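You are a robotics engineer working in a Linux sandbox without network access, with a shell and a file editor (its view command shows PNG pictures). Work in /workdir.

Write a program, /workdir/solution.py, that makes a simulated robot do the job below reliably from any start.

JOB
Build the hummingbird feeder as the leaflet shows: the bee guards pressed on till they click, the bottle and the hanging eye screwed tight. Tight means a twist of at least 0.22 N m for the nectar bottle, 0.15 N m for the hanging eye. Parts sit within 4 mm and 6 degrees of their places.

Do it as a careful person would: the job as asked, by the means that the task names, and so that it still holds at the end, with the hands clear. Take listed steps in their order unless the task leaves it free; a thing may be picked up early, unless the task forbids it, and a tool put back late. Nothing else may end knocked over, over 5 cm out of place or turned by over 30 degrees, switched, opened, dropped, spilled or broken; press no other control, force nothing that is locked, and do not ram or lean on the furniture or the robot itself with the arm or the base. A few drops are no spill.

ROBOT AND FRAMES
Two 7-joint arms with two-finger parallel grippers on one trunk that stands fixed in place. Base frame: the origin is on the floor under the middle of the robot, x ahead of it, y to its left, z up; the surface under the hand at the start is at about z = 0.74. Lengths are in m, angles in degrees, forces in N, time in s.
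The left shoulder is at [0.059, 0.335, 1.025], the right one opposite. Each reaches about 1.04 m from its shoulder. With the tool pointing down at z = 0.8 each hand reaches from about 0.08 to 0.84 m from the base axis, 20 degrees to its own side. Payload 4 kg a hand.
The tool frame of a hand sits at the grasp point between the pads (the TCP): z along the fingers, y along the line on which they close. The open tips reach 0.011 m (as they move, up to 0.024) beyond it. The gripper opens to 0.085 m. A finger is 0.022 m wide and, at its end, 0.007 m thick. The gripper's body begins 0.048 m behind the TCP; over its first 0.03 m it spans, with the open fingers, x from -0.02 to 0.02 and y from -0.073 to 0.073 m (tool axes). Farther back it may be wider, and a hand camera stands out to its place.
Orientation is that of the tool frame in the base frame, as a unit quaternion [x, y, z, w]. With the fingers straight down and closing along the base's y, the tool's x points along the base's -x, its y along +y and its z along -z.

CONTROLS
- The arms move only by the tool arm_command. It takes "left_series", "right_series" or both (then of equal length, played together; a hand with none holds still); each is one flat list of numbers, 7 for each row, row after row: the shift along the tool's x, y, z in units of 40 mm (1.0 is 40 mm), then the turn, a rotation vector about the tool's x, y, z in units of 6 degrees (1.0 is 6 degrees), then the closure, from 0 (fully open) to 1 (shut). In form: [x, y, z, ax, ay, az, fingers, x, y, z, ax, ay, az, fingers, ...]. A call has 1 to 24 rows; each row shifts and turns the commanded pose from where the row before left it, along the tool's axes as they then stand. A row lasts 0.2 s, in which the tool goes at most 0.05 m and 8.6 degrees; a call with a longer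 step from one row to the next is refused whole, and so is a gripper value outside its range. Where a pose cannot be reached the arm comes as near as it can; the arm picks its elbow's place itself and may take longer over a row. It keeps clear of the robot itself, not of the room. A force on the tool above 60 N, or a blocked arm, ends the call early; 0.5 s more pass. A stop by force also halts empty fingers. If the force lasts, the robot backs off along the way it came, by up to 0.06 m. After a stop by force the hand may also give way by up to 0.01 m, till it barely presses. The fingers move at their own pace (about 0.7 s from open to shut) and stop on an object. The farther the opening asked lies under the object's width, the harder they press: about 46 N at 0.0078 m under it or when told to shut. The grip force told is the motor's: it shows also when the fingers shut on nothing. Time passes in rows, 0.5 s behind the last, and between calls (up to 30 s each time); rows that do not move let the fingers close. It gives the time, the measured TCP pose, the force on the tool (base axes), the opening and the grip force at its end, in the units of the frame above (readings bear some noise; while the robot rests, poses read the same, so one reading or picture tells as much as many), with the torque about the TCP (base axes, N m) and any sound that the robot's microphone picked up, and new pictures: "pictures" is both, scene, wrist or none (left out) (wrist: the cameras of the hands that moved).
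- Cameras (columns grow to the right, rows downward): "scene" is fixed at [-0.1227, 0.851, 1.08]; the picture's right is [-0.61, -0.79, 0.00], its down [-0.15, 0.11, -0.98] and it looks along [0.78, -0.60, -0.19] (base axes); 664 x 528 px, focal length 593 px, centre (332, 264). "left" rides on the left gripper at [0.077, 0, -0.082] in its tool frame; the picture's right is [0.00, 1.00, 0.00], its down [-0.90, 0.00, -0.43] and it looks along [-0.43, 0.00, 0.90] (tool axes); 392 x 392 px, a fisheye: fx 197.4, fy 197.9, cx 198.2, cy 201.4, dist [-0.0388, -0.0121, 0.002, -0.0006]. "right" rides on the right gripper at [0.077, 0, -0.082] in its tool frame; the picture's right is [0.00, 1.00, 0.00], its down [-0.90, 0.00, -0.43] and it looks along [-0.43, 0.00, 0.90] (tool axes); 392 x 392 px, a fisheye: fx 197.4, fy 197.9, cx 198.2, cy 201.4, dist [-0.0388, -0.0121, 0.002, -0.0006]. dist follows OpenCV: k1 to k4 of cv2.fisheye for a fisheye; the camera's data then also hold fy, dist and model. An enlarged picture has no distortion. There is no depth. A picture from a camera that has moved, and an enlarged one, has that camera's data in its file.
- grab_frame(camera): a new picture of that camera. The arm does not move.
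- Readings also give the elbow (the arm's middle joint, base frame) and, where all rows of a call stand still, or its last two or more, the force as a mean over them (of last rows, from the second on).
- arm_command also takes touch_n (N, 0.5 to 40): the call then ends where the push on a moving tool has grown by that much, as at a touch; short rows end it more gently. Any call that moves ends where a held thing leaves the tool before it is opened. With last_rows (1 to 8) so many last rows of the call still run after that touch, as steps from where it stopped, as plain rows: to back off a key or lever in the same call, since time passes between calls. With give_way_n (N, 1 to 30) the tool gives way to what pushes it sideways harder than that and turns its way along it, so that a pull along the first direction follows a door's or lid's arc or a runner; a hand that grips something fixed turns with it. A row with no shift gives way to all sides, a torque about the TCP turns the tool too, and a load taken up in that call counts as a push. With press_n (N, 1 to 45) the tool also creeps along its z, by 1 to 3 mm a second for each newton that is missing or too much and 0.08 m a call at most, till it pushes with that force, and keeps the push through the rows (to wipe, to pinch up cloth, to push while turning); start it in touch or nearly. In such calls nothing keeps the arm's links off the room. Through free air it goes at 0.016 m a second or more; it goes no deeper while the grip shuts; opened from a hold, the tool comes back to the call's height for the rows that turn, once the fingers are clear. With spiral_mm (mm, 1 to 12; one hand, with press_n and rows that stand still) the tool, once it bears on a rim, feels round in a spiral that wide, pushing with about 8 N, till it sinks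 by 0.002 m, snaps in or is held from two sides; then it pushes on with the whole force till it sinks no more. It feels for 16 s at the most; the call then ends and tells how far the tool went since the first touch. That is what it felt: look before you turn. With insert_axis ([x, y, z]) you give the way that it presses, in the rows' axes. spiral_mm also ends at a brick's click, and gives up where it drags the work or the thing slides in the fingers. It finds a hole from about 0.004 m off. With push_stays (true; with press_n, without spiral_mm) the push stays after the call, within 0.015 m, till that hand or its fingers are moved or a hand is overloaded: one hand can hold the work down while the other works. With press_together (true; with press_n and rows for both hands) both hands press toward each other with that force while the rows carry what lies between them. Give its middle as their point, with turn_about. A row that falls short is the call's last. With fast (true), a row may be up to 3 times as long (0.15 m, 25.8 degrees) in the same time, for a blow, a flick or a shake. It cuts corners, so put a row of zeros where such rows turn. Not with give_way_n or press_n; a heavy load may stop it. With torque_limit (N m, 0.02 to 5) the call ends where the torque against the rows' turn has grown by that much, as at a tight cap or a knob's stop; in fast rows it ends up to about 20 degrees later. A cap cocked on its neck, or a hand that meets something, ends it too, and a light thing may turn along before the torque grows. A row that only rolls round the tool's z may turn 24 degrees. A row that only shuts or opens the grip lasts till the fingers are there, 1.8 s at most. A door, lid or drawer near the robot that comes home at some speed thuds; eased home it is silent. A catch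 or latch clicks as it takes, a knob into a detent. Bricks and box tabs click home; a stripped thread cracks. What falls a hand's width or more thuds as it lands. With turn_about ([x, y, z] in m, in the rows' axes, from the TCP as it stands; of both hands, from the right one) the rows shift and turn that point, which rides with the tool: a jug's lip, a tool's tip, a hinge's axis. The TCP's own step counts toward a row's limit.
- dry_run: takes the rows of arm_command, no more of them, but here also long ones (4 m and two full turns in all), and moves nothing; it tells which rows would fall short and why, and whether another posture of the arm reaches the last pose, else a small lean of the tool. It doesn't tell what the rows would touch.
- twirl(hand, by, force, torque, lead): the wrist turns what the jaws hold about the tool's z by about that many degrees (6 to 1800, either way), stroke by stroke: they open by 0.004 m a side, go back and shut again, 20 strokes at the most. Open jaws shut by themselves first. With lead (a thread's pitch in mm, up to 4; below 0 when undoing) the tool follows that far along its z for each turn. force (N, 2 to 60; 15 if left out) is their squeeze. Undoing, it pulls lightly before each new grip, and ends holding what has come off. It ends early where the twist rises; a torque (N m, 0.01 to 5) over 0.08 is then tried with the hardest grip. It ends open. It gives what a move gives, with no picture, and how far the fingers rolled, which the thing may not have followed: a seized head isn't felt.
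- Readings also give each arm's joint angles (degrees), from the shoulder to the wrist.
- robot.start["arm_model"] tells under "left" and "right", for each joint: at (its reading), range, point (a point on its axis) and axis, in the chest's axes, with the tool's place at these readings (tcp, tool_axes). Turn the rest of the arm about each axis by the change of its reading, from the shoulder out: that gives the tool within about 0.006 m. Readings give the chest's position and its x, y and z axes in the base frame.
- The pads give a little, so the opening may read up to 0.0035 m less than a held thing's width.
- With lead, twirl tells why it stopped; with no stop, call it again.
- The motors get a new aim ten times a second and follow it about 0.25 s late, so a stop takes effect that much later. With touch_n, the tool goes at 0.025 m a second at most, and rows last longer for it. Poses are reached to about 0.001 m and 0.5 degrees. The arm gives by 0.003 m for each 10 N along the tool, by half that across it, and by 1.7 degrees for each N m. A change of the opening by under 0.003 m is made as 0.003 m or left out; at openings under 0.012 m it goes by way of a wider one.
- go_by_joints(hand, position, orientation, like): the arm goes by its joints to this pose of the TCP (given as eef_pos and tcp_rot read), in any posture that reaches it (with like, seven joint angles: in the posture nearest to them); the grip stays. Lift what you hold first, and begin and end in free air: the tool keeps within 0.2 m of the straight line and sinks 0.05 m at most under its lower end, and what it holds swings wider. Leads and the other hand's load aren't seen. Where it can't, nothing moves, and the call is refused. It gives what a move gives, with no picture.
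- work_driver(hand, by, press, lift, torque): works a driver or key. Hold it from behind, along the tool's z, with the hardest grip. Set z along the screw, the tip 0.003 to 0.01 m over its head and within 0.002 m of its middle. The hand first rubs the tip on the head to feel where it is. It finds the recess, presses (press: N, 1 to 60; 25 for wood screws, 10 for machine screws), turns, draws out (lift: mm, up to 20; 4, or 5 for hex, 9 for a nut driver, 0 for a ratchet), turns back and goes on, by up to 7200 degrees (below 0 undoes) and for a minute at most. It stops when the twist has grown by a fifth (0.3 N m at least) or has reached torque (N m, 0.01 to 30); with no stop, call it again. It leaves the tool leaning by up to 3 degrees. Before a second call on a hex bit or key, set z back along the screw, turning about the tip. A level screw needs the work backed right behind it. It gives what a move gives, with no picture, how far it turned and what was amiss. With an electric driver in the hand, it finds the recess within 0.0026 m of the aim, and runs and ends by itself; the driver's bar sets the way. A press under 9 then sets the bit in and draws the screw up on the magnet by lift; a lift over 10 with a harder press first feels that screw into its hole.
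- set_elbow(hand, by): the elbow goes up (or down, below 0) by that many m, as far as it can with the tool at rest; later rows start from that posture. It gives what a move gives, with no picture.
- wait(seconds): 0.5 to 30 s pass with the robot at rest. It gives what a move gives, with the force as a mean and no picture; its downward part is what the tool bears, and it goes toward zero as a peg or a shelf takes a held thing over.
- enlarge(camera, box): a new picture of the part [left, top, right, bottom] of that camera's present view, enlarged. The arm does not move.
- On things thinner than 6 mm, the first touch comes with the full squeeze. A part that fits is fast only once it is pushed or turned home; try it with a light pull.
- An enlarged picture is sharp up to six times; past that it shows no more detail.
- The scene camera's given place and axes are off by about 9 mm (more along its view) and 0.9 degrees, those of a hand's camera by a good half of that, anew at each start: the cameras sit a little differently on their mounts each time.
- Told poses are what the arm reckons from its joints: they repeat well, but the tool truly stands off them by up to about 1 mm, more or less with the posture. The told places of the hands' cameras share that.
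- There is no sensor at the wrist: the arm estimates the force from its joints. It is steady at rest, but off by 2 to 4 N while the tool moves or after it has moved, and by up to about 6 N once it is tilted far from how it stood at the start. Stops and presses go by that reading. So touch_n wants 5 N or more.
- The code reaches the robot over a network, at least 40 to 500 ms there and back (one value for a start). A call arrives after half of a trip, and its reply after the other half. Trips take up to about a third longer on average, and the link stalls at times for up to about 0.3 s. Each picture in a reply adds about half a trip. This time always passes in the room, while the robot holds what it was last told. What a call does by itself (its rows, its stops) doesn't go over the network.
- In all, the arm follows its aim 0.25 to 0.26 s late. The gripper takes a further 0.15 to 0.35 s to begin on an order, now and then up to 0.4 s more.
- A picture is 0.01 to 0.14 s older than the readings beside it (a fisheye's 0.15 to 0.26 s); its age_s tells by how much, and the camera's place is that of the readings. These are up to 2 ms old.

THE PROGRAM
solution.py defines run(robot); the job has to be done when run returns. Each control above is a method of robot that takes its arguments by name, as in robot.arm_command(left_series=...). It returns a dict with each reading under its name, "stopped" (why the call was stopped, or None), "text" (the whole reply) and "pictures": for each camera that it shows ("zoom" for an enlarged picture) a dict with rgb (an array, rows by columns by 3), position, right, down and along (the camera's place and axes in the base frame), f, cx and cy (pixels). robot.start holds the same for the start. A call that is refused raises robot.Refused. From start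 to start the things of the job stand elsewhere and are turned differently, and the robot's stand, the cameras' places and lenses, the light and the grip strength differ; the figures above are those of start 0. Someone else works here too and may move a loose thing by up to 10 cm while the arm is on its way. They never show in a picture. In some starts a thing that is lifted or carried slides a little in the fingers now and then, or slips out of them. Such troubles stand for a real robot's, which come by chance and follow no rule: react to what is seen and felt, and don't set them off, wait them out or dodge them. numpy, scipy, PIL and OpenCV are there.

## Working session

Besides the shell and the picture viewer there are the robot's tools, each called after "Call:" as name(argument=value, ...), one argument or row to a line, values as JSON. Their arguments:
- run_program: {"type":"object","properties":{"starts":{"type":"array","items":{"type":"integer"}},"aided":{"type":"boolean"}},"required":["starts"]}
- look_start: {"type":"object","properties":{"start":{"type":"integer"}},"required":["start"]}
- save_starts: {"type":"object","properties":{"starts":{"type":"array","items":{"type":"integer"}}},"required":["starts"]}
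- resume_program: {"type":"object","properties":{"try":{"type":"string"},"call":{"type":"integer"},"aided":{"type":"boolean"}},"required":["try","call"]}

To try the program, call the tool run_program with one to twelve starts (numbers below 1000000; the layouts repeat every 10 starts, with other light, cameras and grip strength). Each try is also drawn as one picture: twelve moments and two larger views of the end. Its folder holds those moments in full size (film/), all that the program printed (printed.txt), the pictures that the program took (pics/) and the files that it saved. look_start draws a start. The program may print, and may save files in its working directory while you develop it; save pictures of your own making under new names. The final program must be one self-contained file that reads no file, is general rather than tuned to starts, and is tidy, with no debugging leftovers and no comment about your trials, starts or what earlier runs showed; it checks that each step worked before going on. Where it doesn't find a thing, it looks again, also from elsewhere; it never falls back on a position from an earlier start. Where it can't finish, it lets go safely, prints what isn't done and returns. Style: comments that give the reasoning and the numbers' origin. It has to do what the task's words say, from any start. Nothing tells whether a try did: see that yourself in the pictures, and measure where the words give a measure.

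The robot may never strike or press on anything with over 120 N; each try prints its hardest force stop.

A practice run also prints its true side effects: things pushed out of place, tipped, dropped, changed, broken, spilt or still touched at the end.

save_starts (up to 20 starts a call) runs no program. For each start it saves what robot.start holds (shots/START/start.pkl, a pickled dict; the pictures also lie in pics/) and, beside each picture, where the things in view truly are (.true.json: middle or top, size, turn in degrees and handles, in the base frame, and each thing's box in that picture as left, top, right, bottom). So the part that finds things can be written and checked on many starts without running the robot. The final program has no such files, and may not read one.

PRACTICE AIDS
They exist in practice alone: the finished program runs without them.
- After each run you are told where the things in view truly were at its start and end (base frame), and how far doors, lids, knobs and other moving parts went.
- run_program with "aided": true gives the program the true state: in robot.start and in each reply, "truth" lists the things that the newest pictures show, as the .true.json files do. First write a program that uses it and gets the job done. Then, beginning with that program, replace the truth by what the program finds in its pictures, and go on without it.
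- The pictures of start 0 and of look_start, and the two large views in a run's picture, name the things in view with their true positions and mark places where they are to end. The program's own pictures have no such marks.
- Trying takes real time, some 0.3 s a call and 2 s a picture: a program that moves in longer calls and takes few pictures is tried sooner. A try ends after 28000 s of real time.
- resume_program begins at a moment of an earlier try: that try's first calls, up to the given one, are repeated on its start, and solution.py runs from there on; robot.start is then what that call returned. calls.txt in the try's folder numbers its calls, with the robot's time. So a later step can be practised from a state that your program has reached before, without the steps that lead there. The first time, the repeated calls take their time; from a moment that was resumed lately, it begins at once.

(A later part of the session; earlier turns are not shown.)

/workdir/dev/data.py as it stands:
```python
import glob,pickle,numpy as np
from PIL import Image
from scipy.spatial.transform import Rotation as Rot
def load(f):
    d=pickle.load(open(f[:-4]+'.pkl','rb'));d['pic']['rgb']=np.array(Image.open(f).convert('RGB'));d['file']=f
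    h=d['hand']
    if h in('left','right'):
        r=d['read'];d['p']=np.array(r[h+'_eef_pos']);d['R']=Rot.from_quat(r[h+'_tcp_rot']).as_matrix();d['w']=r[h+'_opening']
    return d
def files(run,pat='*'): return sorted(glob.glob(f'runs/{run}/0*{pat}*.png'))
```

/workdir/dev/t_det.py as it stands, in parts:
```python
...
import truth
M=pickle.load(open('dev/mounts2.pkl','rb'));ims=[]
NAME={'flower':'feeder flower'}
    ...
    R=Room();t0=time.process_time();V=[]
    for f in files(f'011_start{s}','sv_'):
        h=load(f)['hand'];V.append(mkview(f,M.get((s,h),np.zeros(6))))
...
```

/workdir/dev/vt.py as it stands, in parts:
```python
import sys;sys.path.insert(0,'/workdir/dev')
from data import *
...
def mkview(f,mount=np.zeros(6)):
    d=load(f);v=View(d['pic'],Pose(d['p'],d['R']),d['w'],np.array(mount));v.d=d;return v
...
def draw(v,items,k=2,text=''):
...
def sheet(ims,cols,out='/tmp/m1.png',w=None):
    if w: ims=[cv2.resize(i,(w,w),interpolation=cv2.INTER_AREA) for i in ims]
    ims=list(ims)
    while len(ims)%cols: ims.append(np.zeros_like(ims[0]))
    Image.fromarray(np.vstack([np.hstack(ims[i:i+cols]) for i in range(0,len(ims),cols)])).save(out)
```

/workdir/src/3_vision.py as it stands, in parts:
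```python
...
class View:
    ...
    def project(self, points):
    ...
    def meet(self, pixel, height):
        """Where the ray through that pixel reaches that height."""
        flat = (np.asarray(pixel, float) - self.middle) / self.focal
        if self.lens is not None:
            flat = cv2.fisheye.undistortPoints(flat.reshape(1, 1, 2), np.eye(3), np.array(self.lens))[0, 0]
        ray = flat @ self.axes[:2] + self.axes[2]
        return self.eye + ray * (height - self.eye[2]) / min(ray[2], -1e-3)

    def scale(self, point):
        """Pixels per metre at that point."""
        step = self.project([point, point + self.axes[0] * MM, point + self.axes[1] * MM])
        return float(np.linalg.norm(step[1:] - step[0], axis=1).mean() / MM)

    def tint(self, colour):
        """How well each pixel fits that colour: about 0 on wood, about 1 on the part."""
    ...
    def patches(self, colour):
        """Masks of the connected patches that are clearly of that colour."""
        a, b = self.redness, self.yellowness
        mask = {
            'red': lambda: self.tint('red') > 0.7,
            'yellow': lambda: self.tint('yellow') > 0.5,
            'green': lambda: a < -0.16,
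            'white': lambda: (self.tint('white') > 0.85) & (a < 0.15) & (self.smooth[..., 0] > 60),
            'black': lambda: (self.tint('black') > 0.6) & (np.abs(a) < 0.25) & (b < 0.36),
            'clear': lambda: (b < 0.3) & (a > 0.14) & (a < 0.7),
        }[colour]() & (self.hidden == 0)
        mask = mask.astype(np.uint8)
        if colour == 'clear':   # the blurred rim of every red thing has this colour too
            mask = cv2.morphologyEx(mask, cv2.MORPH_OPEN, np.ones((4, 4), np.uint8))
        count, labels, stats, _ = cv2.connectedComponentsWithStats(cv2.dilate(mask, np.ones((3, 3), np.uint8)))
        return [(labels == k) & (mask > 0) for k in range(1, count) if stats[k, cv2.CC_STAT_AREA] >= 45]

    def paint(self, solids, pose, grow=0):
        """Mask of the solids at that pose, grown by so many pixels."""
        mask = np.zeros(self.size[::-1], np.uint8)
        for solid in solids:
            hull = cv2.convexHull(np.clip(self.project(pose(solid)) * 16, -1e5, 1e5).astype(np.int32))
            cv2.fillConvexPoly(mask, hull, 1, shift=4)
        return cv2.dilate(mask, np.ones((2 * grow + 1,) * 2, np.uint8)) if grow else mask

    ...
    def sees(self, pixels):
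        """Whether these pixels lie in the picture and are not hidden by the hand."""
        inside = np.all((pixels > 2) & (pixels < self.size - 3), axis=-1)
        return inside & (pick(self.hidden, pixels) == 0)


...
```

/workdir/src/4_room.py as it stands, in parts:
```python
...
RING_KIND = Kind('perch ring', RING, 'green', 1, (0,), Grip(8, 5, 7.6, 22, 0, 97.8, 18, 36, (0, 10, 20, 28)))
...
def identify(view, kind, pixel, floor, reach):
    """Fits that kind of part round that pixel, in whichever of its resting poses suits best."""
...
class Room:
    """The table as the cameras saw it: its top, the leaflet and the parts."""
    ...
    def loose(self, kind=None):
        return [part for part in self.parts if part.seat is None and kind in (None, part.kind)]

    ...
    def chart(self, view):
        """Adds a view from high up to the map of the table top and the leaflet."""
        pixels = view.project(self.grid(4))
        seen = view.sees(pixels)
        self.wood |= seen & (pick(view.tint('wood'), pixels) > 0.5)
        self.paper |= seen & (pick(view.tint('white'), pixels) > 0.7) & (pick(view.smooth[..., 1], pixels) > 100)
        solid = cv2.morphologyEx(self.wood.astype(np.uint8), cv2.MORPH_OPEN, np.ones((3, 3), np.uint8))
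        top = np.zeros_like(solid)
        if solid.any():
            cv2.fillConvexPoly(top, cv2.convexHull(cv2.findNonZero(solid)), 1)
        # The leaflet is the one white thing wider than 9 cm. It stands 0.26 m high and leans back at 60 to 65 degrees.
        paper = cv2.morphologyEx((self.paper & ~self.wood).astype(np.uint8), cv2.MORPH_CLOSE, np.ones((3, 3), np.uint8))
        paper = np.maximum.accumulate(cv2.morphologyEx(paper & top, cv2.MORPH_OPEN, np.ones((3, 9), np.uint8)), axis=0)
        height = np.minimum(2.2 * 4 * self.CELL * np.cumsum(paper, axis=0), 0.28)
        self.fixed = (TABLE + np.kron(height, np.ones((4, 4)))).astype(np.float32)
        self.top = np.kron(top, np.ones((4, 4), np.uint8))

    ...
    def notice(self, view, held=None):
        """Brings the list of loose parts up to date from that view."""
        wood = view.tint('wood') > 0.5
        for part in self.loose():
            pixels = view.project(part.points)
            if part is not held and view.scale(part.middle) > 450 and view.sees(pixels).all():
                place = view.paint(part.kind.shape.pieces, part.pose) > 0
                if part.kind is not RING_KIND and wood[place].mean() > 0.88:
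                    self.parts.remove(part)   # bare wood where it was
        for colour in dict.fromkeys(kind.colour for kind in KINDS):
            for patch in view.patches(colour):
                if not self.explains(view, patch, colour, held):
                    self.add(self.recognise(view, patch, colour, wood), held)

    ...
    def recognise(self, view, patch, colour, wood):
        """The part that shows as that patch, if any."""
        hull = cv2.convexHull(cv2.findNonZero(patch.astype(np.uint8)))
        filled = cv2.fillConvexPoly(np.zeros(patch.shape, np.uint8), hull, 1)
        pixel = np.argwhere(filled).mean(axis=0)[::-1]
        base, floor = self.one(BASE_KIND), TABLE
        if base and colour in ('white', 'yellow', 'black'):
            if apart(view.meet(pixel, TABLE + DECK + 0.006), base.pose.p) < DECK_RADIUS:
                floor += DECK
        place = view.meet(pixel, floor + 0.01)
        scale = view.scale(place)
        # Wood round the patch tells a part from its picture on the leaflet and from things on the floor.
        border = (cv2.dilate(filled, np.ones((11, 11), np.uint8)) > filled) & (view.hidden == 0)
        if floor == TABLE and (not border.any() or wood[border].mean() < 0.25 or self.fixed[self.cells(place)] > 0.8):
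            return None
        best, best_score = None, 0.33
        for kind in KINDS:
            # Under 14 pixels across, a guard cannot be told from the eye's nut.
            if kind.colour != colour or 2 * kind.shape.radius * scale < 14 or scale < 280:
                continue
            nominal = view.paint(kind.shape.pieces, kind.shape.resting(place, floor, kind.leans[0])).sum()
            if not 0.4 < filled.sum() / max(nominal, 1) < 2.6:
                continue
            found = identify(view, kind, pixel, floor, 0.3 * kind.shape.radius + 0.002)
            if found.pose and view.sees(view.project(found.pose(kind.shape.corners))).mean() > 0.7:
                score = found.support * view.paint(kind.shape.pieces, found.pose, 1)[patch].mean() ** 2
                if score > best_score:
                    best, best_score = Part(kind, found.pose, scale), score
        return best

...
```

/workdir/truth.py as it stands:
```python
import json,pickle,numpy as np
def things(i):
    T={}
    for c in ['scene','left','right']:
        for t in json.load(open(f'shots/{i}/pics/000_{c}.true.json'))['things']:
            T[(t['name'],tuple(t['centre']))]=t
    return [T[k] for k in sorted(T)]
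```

View /tmp/m1.png

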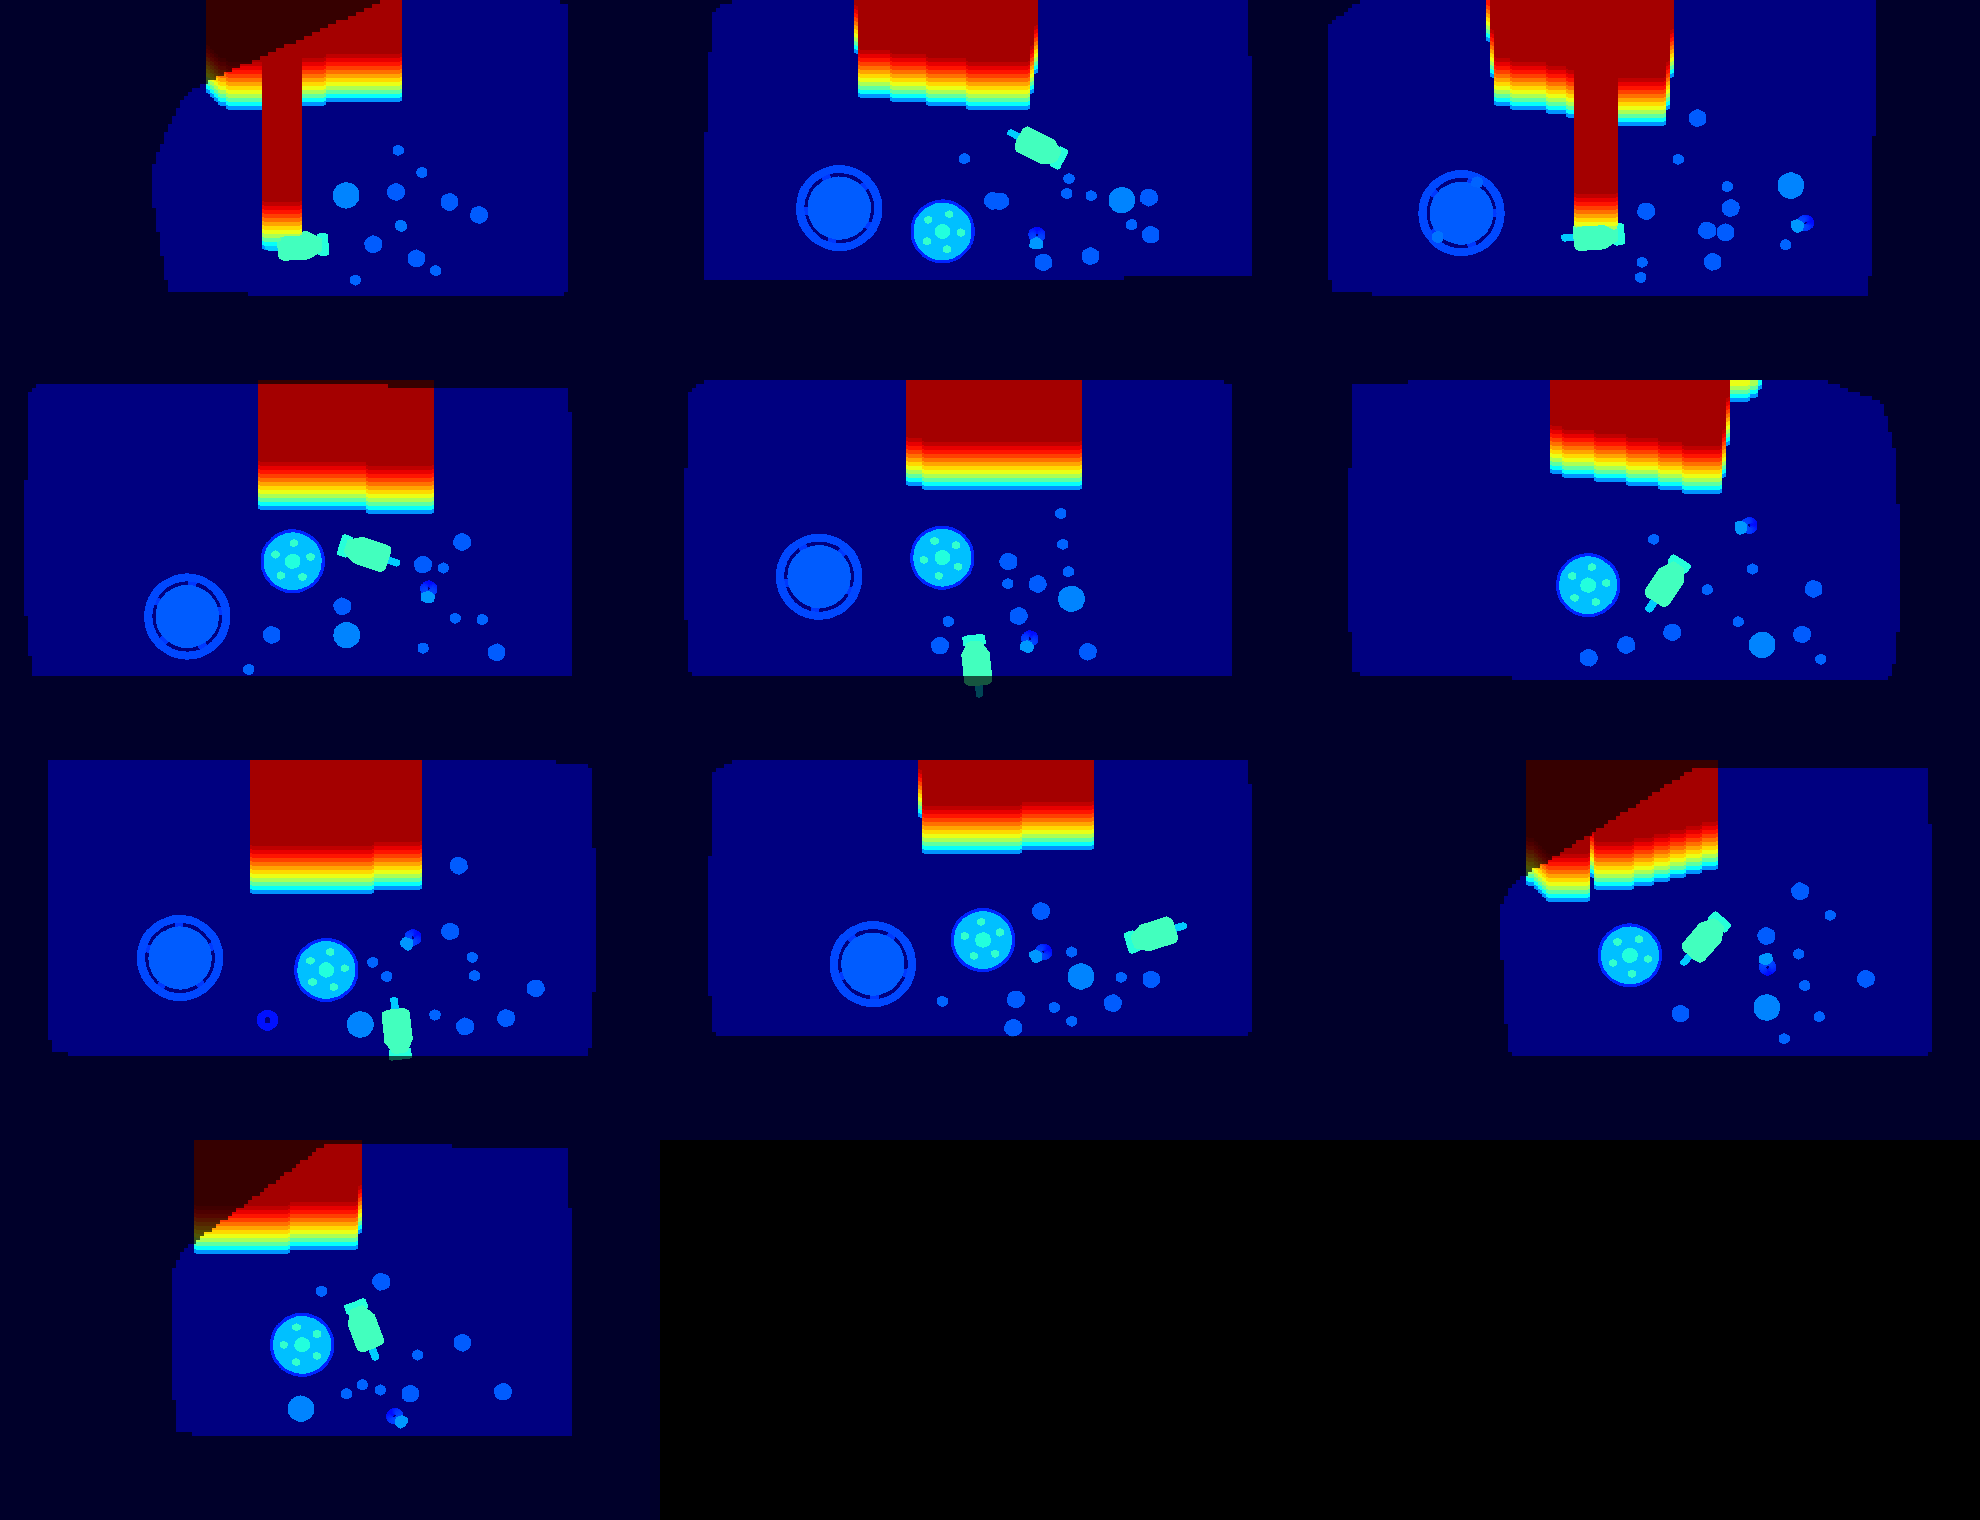

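```bash
cd /workdir && cat > dev/t_det2.py <<'E'
import sys;sys.path[:0]=['/workdir/dev','/workdir']
from vt import *
import truth
M=pickle.load(open('dev/mounts2.pkl','rb'));ims=[]
for k in M: print(k,np.round(M[k][:3]*1e3,1),np.round(M[k][3:],2))
for s in map(int,sys.argv[1:]):
    V=[]
    for f in files(f'011_start{s}','sv_'):
        h=load(f)['hand'];v=mkview(f,M.get((s,h),np.zeros(6)))
        g=[t for t in truth.things(s%10) if t['name']=='gasket']
        if h=='left' and g and v.sees(v.project(np.array(g[0]['centre']))) and v.lens is None:
            u=v.project(np.array(g[0]['centre'])).astype(int)
            print(s,f[-18:],v.size,'scale',round(v.scale(np.array(g[0]['centre']))),[p.sum() for p in v.patches('black')])
            im=v.picture['rgb'].copy()
            for p in v.patches('black'): im[p]=[0,255,255]
            ims.append(cv2.resize(np.hstack([v.picture['rgb'],im]),(784,392)));break
sheet(ims,2)
E
python3 dev/t_det2.py 41 42 43 44 45 46 47
```

```text
(40, 'right') [-2.5 -9.9  3.1] [0.37 0.55 0.16]
(41, 'right') [-2.  -0.6  5.4] [-0.81 -0.88 -0.12]
(41, 'left') [ 4.5 -1.5  6.5] [ 0.68 -1.31 -0.61]
(42, 'right') [-0.3  3.3 -0.3] [-0.2   0.85  0.63]
(42, 'left') [-2.6 -0.2  6. ] [-0.25  0.68  0.51]
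(43, 'right') [ 0.8 -8.   5.9] [-0.57  0.08 -0.91]
(43, 'left') [-9.5  1.7  7. ] [1.17 0.67 0.16]
(44, 'right') [-3.4 -0.8  0.6] [-0.79 -0.07 -0.94]
(44, 'left') [1.1 5.3 4.9] [-0.01  0.64 -0.03]
(45, 'right') [-2.  -1.8  3.4] [-0.06 -1.45  0.16]
(45, 'left') [ 0.8 -1.4 -3.7] [-0.62  0.51  0.59]
(46, 'right') [ 5.  -3.3 -1.3] [-0.41 -0.25  0.2 ]
(46, 'left') [  3.8  -1.7 -12.8] [-0.08  1.11 -0.11]
(47, 'right') [ 2.3 -1.3  0.6] [-0.32  0.2  -0.12]
(47, 'left') [-4.2  2.1  1.6] [-0.26 -0.24  0.47]
(48, 'right') [-2.  -2.1  7.3] [-0.51  0.49 -0.22]
(49, 'right') [ 3.7 -5.9 -4.7] [-0.47  0.11 -0.46]
41 41/018_sv_tile.png [392 392] scale 1136 [np.int64(753), np.int64(53), np.int64(50), np.int64(18), np.int64(2684), np.int64(27), np.int64(37), np.int64(959)]
42 42/019_sv_tile.png [392 392] scale 1134 [np.int64(31), np.int64(736), np.int64(983), np.int64(35), np.int64(15)]
43 43/017_sv_tile.png [392 392] scale 1157 [np.int64(820), np.int64(38), np.int64(702), np.int64(75), np.int64(42), np.int64(58)]
44 44/015_sv_tile.png [392 392] scale 1128 [np.int64(675), np.int64(88)]
45 45/020_sv_tile.png [392 392] scale 1104 [np.int64(592), np.int64(22), np.int64(24), np.int64(458), np.int64(27)]
46 46/019_sv_tile.png [392 392] scale 1082 [np.int64(821), np.int64(457), np.int64(28), np.int64(40), np.int64(34)]
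47 47/022_sv_tile.png [392 392] scale 1124 [np.int64(746), np.int64(540)]
```

View /tmp/m1.png

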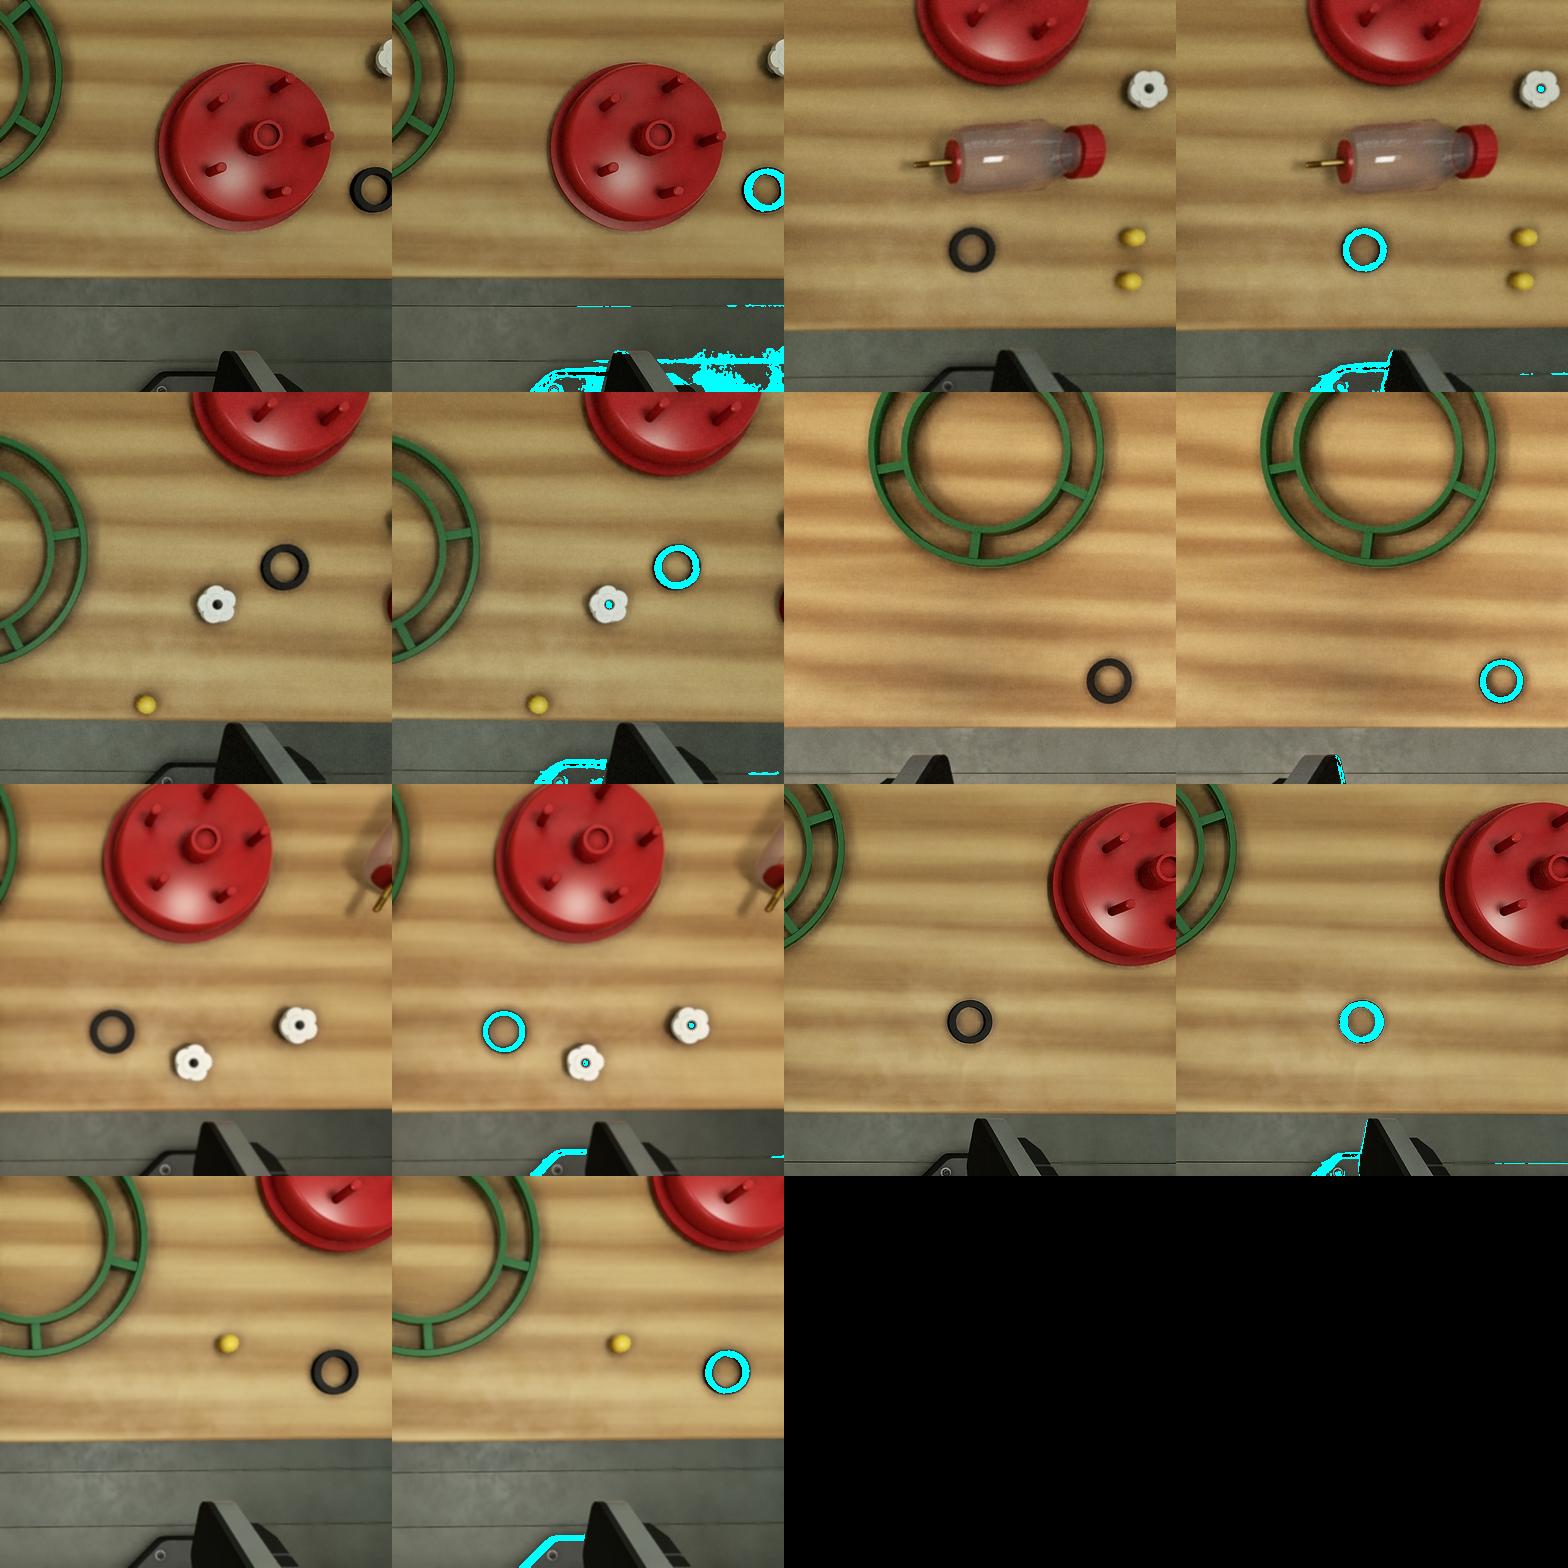

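```bash
cd /workdir && cat > /tmp/t.py <<'E'
import sys;sys.path[:0]=['/workdir/dev','/workdir']
from vt import *
import truth
M=pickle.load(open('dev/mounts2.pkl','rb'));ims=[]
for s,f in ((43,'017'),(44,'015'),(47,'022')):
    f=files(f'011_start{s}','sv_tile');
    for ff in f:
        v=mkview(ff,M.get((s,load(ff)['hand']),np.zeros(6)))
        for p in v.patches('black'):
            px=np.argwhere(p).mean(0)[::-1];pl=v.meet(px,0.745)
            if 300<p.sum()<1000 and pl[0]>0.48:
                F=identify(v,GASKET_KIND,px,TABLE,0.008);R=Room()
                print(s,ff[-16:],p.sum(),pl.round(3),F.support,F.seen,v.paint(GASKET.pieces,F.pose,1)[p].mean() if F.pose else None,R.recognise(v,p,'black',v.tint('wood')>0.5) is not None,(v.tint('wood')>0.5)[p].mean())
                if F.pose: ims.append(draw(v,[(GASKET,F.pose)]))
sheet(ims[:4],2)
E
python3 /tmp/t.py
```

```text
43 /017_sv_tile.png 820 [0.595 0.21  0.745] 0.9204545617103577 88 1.0 True 0.05975609756097561
43 /020_sv_tile.png 701 [0.596 0.208 0.745] 0.9855072498321533 69 1.0 True 0.0912981455064194
44 /015_sv_tile.png 675 [0.504 0.445 0.745] 0.9709283709526062 67 1.0 True 0.12296296296296297
44 /017_sv_tile.png 326 [0.505 0.434 0.745] 1.0 31 1.0 False 0.1411042944785276
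44 /020_sv_tile.png 485 [0.505 0.438 0.745] 0.9473684430122375 57 1.0 False 0.049484536082474224
47 /003_sv_tile.png 323 [ 1.022e+00 -1.000e-03  7.450e-01] 0.21824730932712555 83 0.2476780185758514 False 0.0
47 /005_sv_tile.png 590 [ 0.782 -0.545  0.745] 0.16468536853790283 83 0.7457627118644068 False 0.0
47 /022_sv_tile.png 746 [0.571 0.148 0.745] 0.97826087474823 92 1.0 True 0.03753351206434316
47 /025_sv_tile.png 733 [0.572 0.148 0.745] 1.0 61 1.0 True 0.07094133697135062
47 /027_sv_tile.png 714 [0.572 0.148 0.745] 0.9838709831237793 62 1.0 True 0.023809523809523808
```

```bash
cd /workdir && python3 - <<'E'
import re
s=open('src/4_room.py').read()
s=s.replace("""        # The leaflet is the one white thing wider than 9 cm. It stands 0.26 m high and leans back at 60 to 65 degrees.
""","""        # The leaflet is the one white thing wider than 19 cm. It is 0.26 m high and leans back at 60 to 65 degrees.
""").replace("np.ones((3, 9), np.uint8)","np.ones((3, 19), np.uint8)")
s=s.replace("""        for part in self.loose():
            pixels = view.project(part.points)
            if part is not held and view.scale(part.middle) > 450 and view.sees(pixels).all():
                place = view.paint(part.kind.shape.pieces, part.pose) > 0
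                if part.kind is not RING_KIND and wood[place].mean() > 0.88:
                    self.parts.remove(part)   # bare wood where it was
""","""        bare = wood & (view.tint('black') < 0)
        for part in self.loose():
            scale = view.scale(part.middle)
            if part is not held and scale > 600 and view.sees(view.project(part.points)).all():
                if bare[view.paint(part.kind.shape.pieces, part.pose, int(0.006 * scale)) > 0].mean() > 0.96:
                    self.parts.remove(part)   # it is no longer where it was
""")
open('src/4_room.py','w').write(s)
E
python3 dev/t_det.py 40 41 42 43 44 45 46 47 48 49
cat > /tmp/t.py <<'E'
import sys;sys.path[:0]=['/workdir/dev','/workdir']
from vt import *
import truth
M=pickle.load(open('dev/mounts2.pkl','rb'));ims=[]
for s,col in ((45,'green'),(42,'yellow')):
    for ff in files(f'011_start{s}','sv_')[5:10]:
        v=mkview(ff,M.get((s,load(ff)['hand']),np.zeros(6)));it=[]
        R=Room();im=v.picture['rgb']
        for p in v.patches(col):
            P=R.recognise(v,p,col,v.tint('wood')>0.5)
            if P: it.append((P.kind.shape,P.pose))
        for p in v.patches(col): im[p]=[255,0,255]
        ims.append(draw(v,it,1))
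sheet(ims,5)
E
python3 /tmp/t.py
```

```text
40 12 ['right'] 0.2 0.9 bot13/90,-1 flo5/-1 flo6/-1 flo6/1 flo8/-0 flo8/0 gua139/155,-67 gua5 gua7 gua8 gua9 moa9
41 17 ['left', 'right'] 0.4 3.0 bas8/-1 bot9/90,0 eye7/105,3 flo12/1 flo3/0 flo4/0 flo4/1 flo5/1 flo9/3 gas7 gua12 gua13 gua13 gua16 gua4 moa4 rin9/0
42 19 ['left', 'right'] 0.4 2.4 bas3/-0 bot3/90,-0 eye3/105,-5 flo13/-2 flo4/-1 flo46/-23 flo5/0 flo6/-0 flo8/-0 gas4 gua10 gua3 gua4 gua461/90,174 gua5 gua516/155,-174 gua8 moa7 rin5/-0
43 16 ['left', 'right'] 0.3 1.6 bas4/-1 bot7/90,1 eye5/105,1 flo2/-1 flo3/-1 flo3/0 flo4/1 flo6/0 gas3 gua2 gua2 gua3 gua3 gua3 moa7 rin3/0
44 16 ['left', 'right'] 0.3 2.2 bas2/-0 bot4/90,0 eye4/105,-0 flo2/0 flo3/1 flo4/1 flo4/1 flo5/0 gas3 gua2 gua3 gua3 gua3 gua3 moa4 rin6/0
45 15 ['left', 'right'] 0.3 2.7 bas3/0 bot8/90,-0 eye6/105,4 flo2/1 flo3/3 flo5/-0 flo6/-1 flo7/-0 gas2 gua4 gua6 gua6 gua7 gua7 moa6
46 16 ['left', 'right'] 0.3 2.3 bas3/-1 bot3/90,0 eye5/105,3 flo3/-0 flo4/0 flo4/0 flo4/1 flo5/-1 gas3 gua2 gua3 gua3 gua3 gua4 moa4 rin3/1
47 16 ['left', 'right'] 0.3 2.7 bas1/0 bot1/90,0 eye3/105,4 flo2/-1 flo2/0 flo2/1 flo4/-1 flo4/0 gas1 gua1 gua2 gua2 gua3 gua3 moa2 rin4/-0
48 13 ['right'] 0.1 0.6 bas5/29 bot5/90,1 eye2/105,2 flo1/0 flo2/1 flo3/0 flo4/-0 gua1 gua1 gua2 gua2 gua2 moa2
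49 13 ['right'] 0.1 0.7 bas6/-18 bot5/90,1 eye3/105,3 flo1/-0 flo2/-1 flo2/-1 flo3/2 gua1 gua3 gua3 gua3 gua6 moa4
```

View /tmp/m1.png

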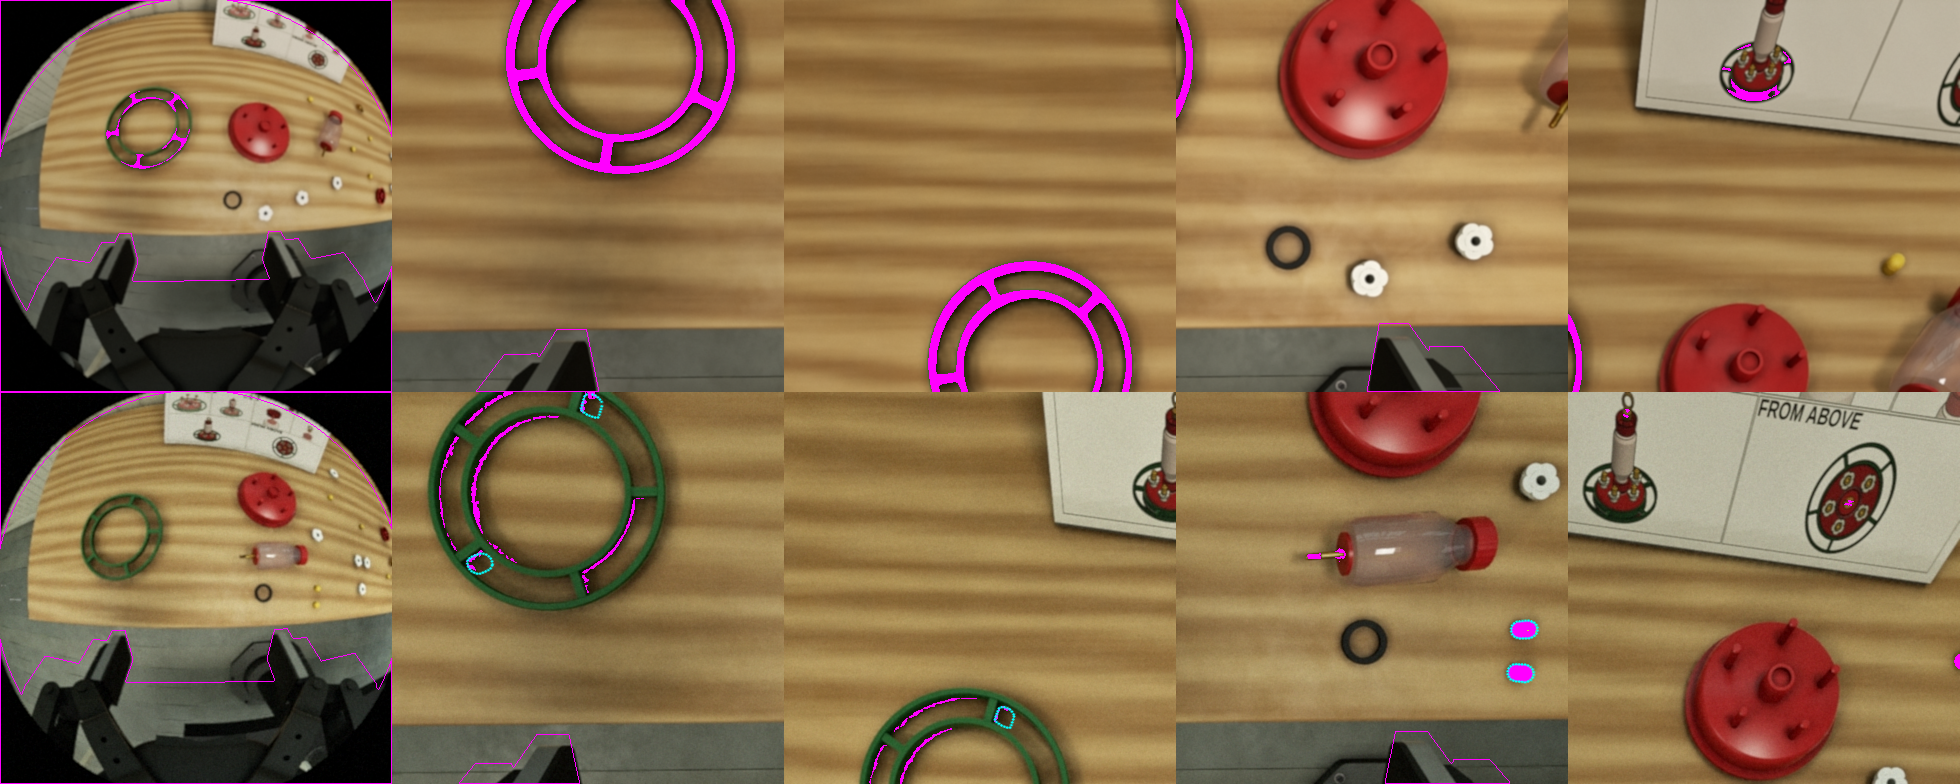

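```bash
cd /workdir && python3 - <<'E'
s=open('src/3_vision.py').read()
s=s.replace("'green': lambda: a < -0.16,","'green': lambda: (a < -0.02) & (b > 0.25),")
open('src/3_vision.py','w').write(s)
s=open('src/4_room.py').read()
s=s.replace("""                score = found.support * view.paint(kind.shape.pieces, found.pose, 1)[patch].mean() ** 2
""","""                covered = view.paint(kind.shape.pieces, found.pose, 1)[patch].mean()
                coloured = np.mean(view.tint(colour)[view.paint(kind.shape.solids[colour], found.pose) > 0] > 0.35)
                score = found.support * covered ** 2 * min(1, coloured / 0.7) ** 2
""")
open('src/4_room.py','w').write(s)
E
python3 dev/t_det.py 40 41 42 43 44 45 46 47 48 49
```

```text
40 11 ['right'] 0.2 0.8 bot13/90,-1 flo5/-1 flo6/-1 flo6/1 flo8/-0 flo8/0 gua5 gua7 gua8 gua9 moa9
41 17 ['left', 'right'] 0.4 3.5 bas8/-1 bot9/90,0 eye7/105,3 flo12/1 flo3/0 flo4/0 flo4/1 flo5/1 flo9/3 gas7 gua12 gua13 gua13 gua16 gua4 moa4 rin9/0
42 17 ['left', 'right'] 0.3 2.5 bas3/-0 bot3/90,-0 eye5/105,1 flo13/-2 flo4/-1 flo46/-23 flo5/0 flo6/-0 flo8/-0 gas4 gua10 gua3 gua4 gua5 gua8 moa7 rin7/-1
43 16 ['left', 'right'] 0.3 1.9 bas4/-1 bot7/90,1 eye5/105,1 flo2/-1 flo3/-1 flo3/0 flo4/1 flo6/0 gas3 gua2 gua2 gua3 gua3 gua3 moa7 rin4/0
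44 16 ['left', 'right'] 0.3 2.2 bas2/-0 bot4/90,0 eye4/105,-0 flo2/0 flo3/1 flo4/1 flo4/1 flo5/0 gas3 gua2 gua3 gua3 gua3 gua3 moa4 rin6/0
45 16 ['left', 'right'] 0.3 3.1 bas3/0 bot8/90,-0 eye6/105,4 flo2/1 flo3/3 flo5/-0 flo6/-1 flo7/-0 gas2 gua4 gua6 gua6 gua7 gua7 moa6 rin4/0
46 16 ['left', 'right'] 0.3 2.8 bas3/-1 bot3/90,0 eye5/105,3 flo3/-0 flo4/0 flo4/0 flo4/1 flo5/-1 gas3 gua2 gua3 gua3 gua3 gua4 moa4 rin6/0
47 16 ['left', 'right'] 0.3 2.6 bas1/0 bot1/90,0 eye3/105,4 flo2/-1 flo2/0 flo2/1 flo4/-1 flo4/0 gas1 gua1 gua2 gua2 gua3 gua3 moa2 rin4/-0
48 13 ['right'] 0.1 0.6 bas5/29 bot5/90,1 eye2/105,2 flo1/0 flo2/1 flo3/0 flo4/-0 gua1 gua1 gua2 gua2 gua2 moa2
49 13 ['right'] 0.1 0.8 bas6/-18 bot5/90,1 eye3/105,3 flo1/-0 flo2/-1 flo2/-1 flo3/2 gua1 gua3 gua3 gua3 gua6 moa4
```

```bash
cd /workdir && cat dev/t_cal.py dev/t_sh.py | head -70; ls runs/011_start41 | grep png | tr '\n' ' '
```

```text
from vt import *
import pickle
M={};ims=[]
for s in range(40,50):
    for h in('right','left'):
        V=[mkview(f) for f in files(f'011_start{s}','cal')];V=[v for v in V if v.d['hand']==h]
        if len(V)<3: continue
        t=truthof(V[0],'feeder flower');g=Pose(np.array(t['centre'])*FLAT+UP*0.74);t0=time.time()
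        F=[fit(v,FLOWER,g,0.014,range(0,72,12)) for v in V];t1=time.time()
        m,pose,res=calibrate([f.edges for f in F],F[0].pose,np.zeros(6))
        F=[fit(v,FLOWER,pose,0.002) for v in V]
        m,pose,res=calibrate([f.edges for f in F],pose,m);M[s,h]=m
        F=[fit(v,FLOWER,pose,0.002) for v in V]
        print(s,h,len(V),(m[:3]*1e3).round(1),m[3:].round(2),'pos',((pose.p-g.p)*1e3).round(1),'yaw',round(nearest(pose.yaw-t['yaw'],0,72),1),'res %.2f'%res,'sup',[round(f.support,2) for f in F],'dev',[round(apart(f.pose.p,pose.p)*1e3,2) for f in F],'%.2fs'%(t1-t0))
        if s in(44,46): ims+=[draw(v,[(FLOWER,pose)]) for v in V[:2]]
sheet(ims,4,w=480);pickle.dump(M,open('/tmp/mounts.pkl','wb'))
from shapefit import *
M=pickle.load(open('/workdir/dev/mounts2.pkl','rb'))
def views(pat,runs=('011_start4*',)):
    out=[]
    for r in runs:
        for f in sorted(glob.glob(f'runs/{r}/0*_{pat}.png')):
            s=int(f.split('/')[1].split('start')[1]);d=load(f)
            if d['hand']=='scene': continue
            m=M.get((s,d['hand'])) if f.startswith('runs/011') else None
            v=mkview(f,m if m is not None else np.zeros(6));v.m=m if m is not None else np.zeros(6);v.cal=m is not None
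            if v.eye[2]>0.8: out.append(v)
    return out
def go(build,P,keys,sets,name,mk,turns=(0,),dof=None,rounds=(8,6,4,3,2,2),crop=None,minsup=0.2):
    G=[]
    for V in sets:
        for v in V:
            try: t=truthof(v,name)
            except ValueError: continue
            if np.abs(v.project(np.array(t['centre']))-196).max()>120: continue
            f=fit(v,build(P),mk(t),0.005 if v.cal else 0.014,turns)
            if f.support>minsup: G.append(dict(views=[v],pose=f.pose,mount=v.m,dof=dof or [.02,.02,0.0003 if v.cal else 0.01,0,0,10 if build(P).period else 0]))
    print(name,len(G));P=shapefit(build,P,keys,G,False,rounds,2.0)
    print([round(fit(g['views'][0],build(P),g['pose'],0.002).support,2) for g in G])
    idx=np.linspace(0,len(G)-1,4).astype(int)
    return [draw(G[i]['views'][0],[(build(P),G[i]['pose'])]) for i in idx]
up=lambda t,dy=0: Pose(np.array(t['centre'])*FLAT+UP*t['foot_top_z'][0],spin(UP*(t['yaw']+dy)))
def guard(P): return Shape({'yellow':[lathe([(P['r0'],0),(P['r0'],P['z1']),(P['r2'],12),(P['r3'],14),(1.5,15)])]})
def gasket(P): return Shape({'black':hoop([(P['ri'],0),(P['ro'],0),(P['ro'],6),(P['ri'],6)])})
def moat(P): return Shape({'red':[lathe([(P['r0'],0),(P['r1'],20)],sides=40)]},[(0,0,20,P['ri']),(0,0,P['zb'],P['rb']),(0,0,P['zb'],P['rh'])])
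def base(P): return Shape({'red':[lathe([(P['rf'],P['z0']),(P['rf'],8)],sides=64),lathe([(66,8),(66,26),(65,29),(62,30)],sides=64)]},[(*at,54,P['rp']) for at in fives(P['pc'])]+[(0,0,50,P['rn']),(0,0,50,P['rni'])],72)
def ring(P): return Shape({'green':hoop([(P['bi'],0),(P['bo'],0),(P['bo'],14),(P['bi'],14)],40)+hoop(tube(P['rt'],P['rm'],P['zt']),40)+[Pose(np.zeros(3),spin(UP*72*k))(box((70,97),(-P['sw'],P['sw']),(P['s0'],P['s1']))) for k in range(5)]},[],72)
if __name__=='__main__':
    ims=[]
    ims+=go(guard,dict(r0=8,z1=9,r2=6.8,r3=4.3),['r0','z1','r2','r3'],[views('top bee guard'),views('guard_hover'),views('bee guard_hover',['010*','005*'])],'bee guard',up)
    ims+=go(gasket,dict(ri=13.5,ro=20),['ri','ro'],[views('top gasket'),views('gasket_hover')],'gasket',up)
    ims+=go(moat,dict(r0=27,r1=27,ri=23.6,rb=8,rh=3.7,zb=20),['r0','r1','ri','rb','rh','zb'],[views('top ant moat'),views('ant moat_hover',['009*','010*'])],'ant moat',up)
    ims+=go(base,dict(rf=74,z0=4,rp=3.6,pc=46,rn=12,rni=9.5),['rf','rp','pc','rn','rni'],[views('top base')],'feeder base',lambda t:up(t,-18))
    ims+=go(ring,dict(bi=67.2,bo=72.7,rt=3.8,rm=98,zt=7,sw=4,s0=4,s1=10),['bi','bo','rt','rm','zt','sw'],[views('top ring')],'perch ring',lambda t:up(t,-18))
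    sheet(ims,5,w=392)
001_sv_fish.png 002_sv_tile.png 003_sv_tile.png 004_sv_tile.png 005_sv_tile.png 006_cal.png 007_cal.png 008_cal.png 009_cal.png 010_cal.png 011_top ant moat.png 012_wide ant moat.png 013_top bee guard.png 014_wide bee guard.png 015_sv_fish.png 016_sv_tile.png 017_sv_tile.png 018_sv_tile.png 019_sv_tile.png 020_sv_fish.png 021_sv_tile.png 022_sv_tile.png 023_sv_tile.png 024_sv_tile.png 025_cal.png 026_cal.png 027_cal.png 028_cal.png 029_cal.png 030_top hanging eye.png 031_wide hanging eye.png 032_top nectar bottle.png 033_wide nectar bottle.png 034_top gasket.png 035_wide gasket.png 036_top bee guard.png 037_wide bee guard.png 038_top base.png 039_top ring.png 040_perch ring_hover.png 041_perch ring_grip.png 042_ring_held.png 043_ring_scene.png 044_ring_over.png 045_ring_scene.png 046_ring_on.png 047_all.png 048_gasket_hover.png 049_gasket_held.png 050_gasket_over.png 051_gasket_on.png 052_all.png 053_all.png 054_flower_hover.png 055_flower_grip.png 056_flower_before.png 057_flower_over.png 058_flower_on.png 059_all.png 060_flower_hover.png 061_flower_grip.png 062_flower_before.png 063_flower_over.png 064_flower_on.png 065_all.png 066_flower_hover.png 067_flower_grip.png 068_flower_before.png 069_flower_over.png 070_flower_on.png 071_all.png 072_guard_hover.png 073_guard_grip.png 074_guard_before.png 075_guard_over.png 076_guard_on.png 077_guard_on2.png 078_all.png 079_guard_hover.png 080_guard_grip.png 081_guard_before.png 082_guard_over.png 083_guard_on.png 084_all.png 085_guard_hover.png 086_guard_grip.png 087_guard_before.png 088_guard_over.png 089_guard_on.png 090_guard_on2.png 091_top feeder.png film.png 
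```

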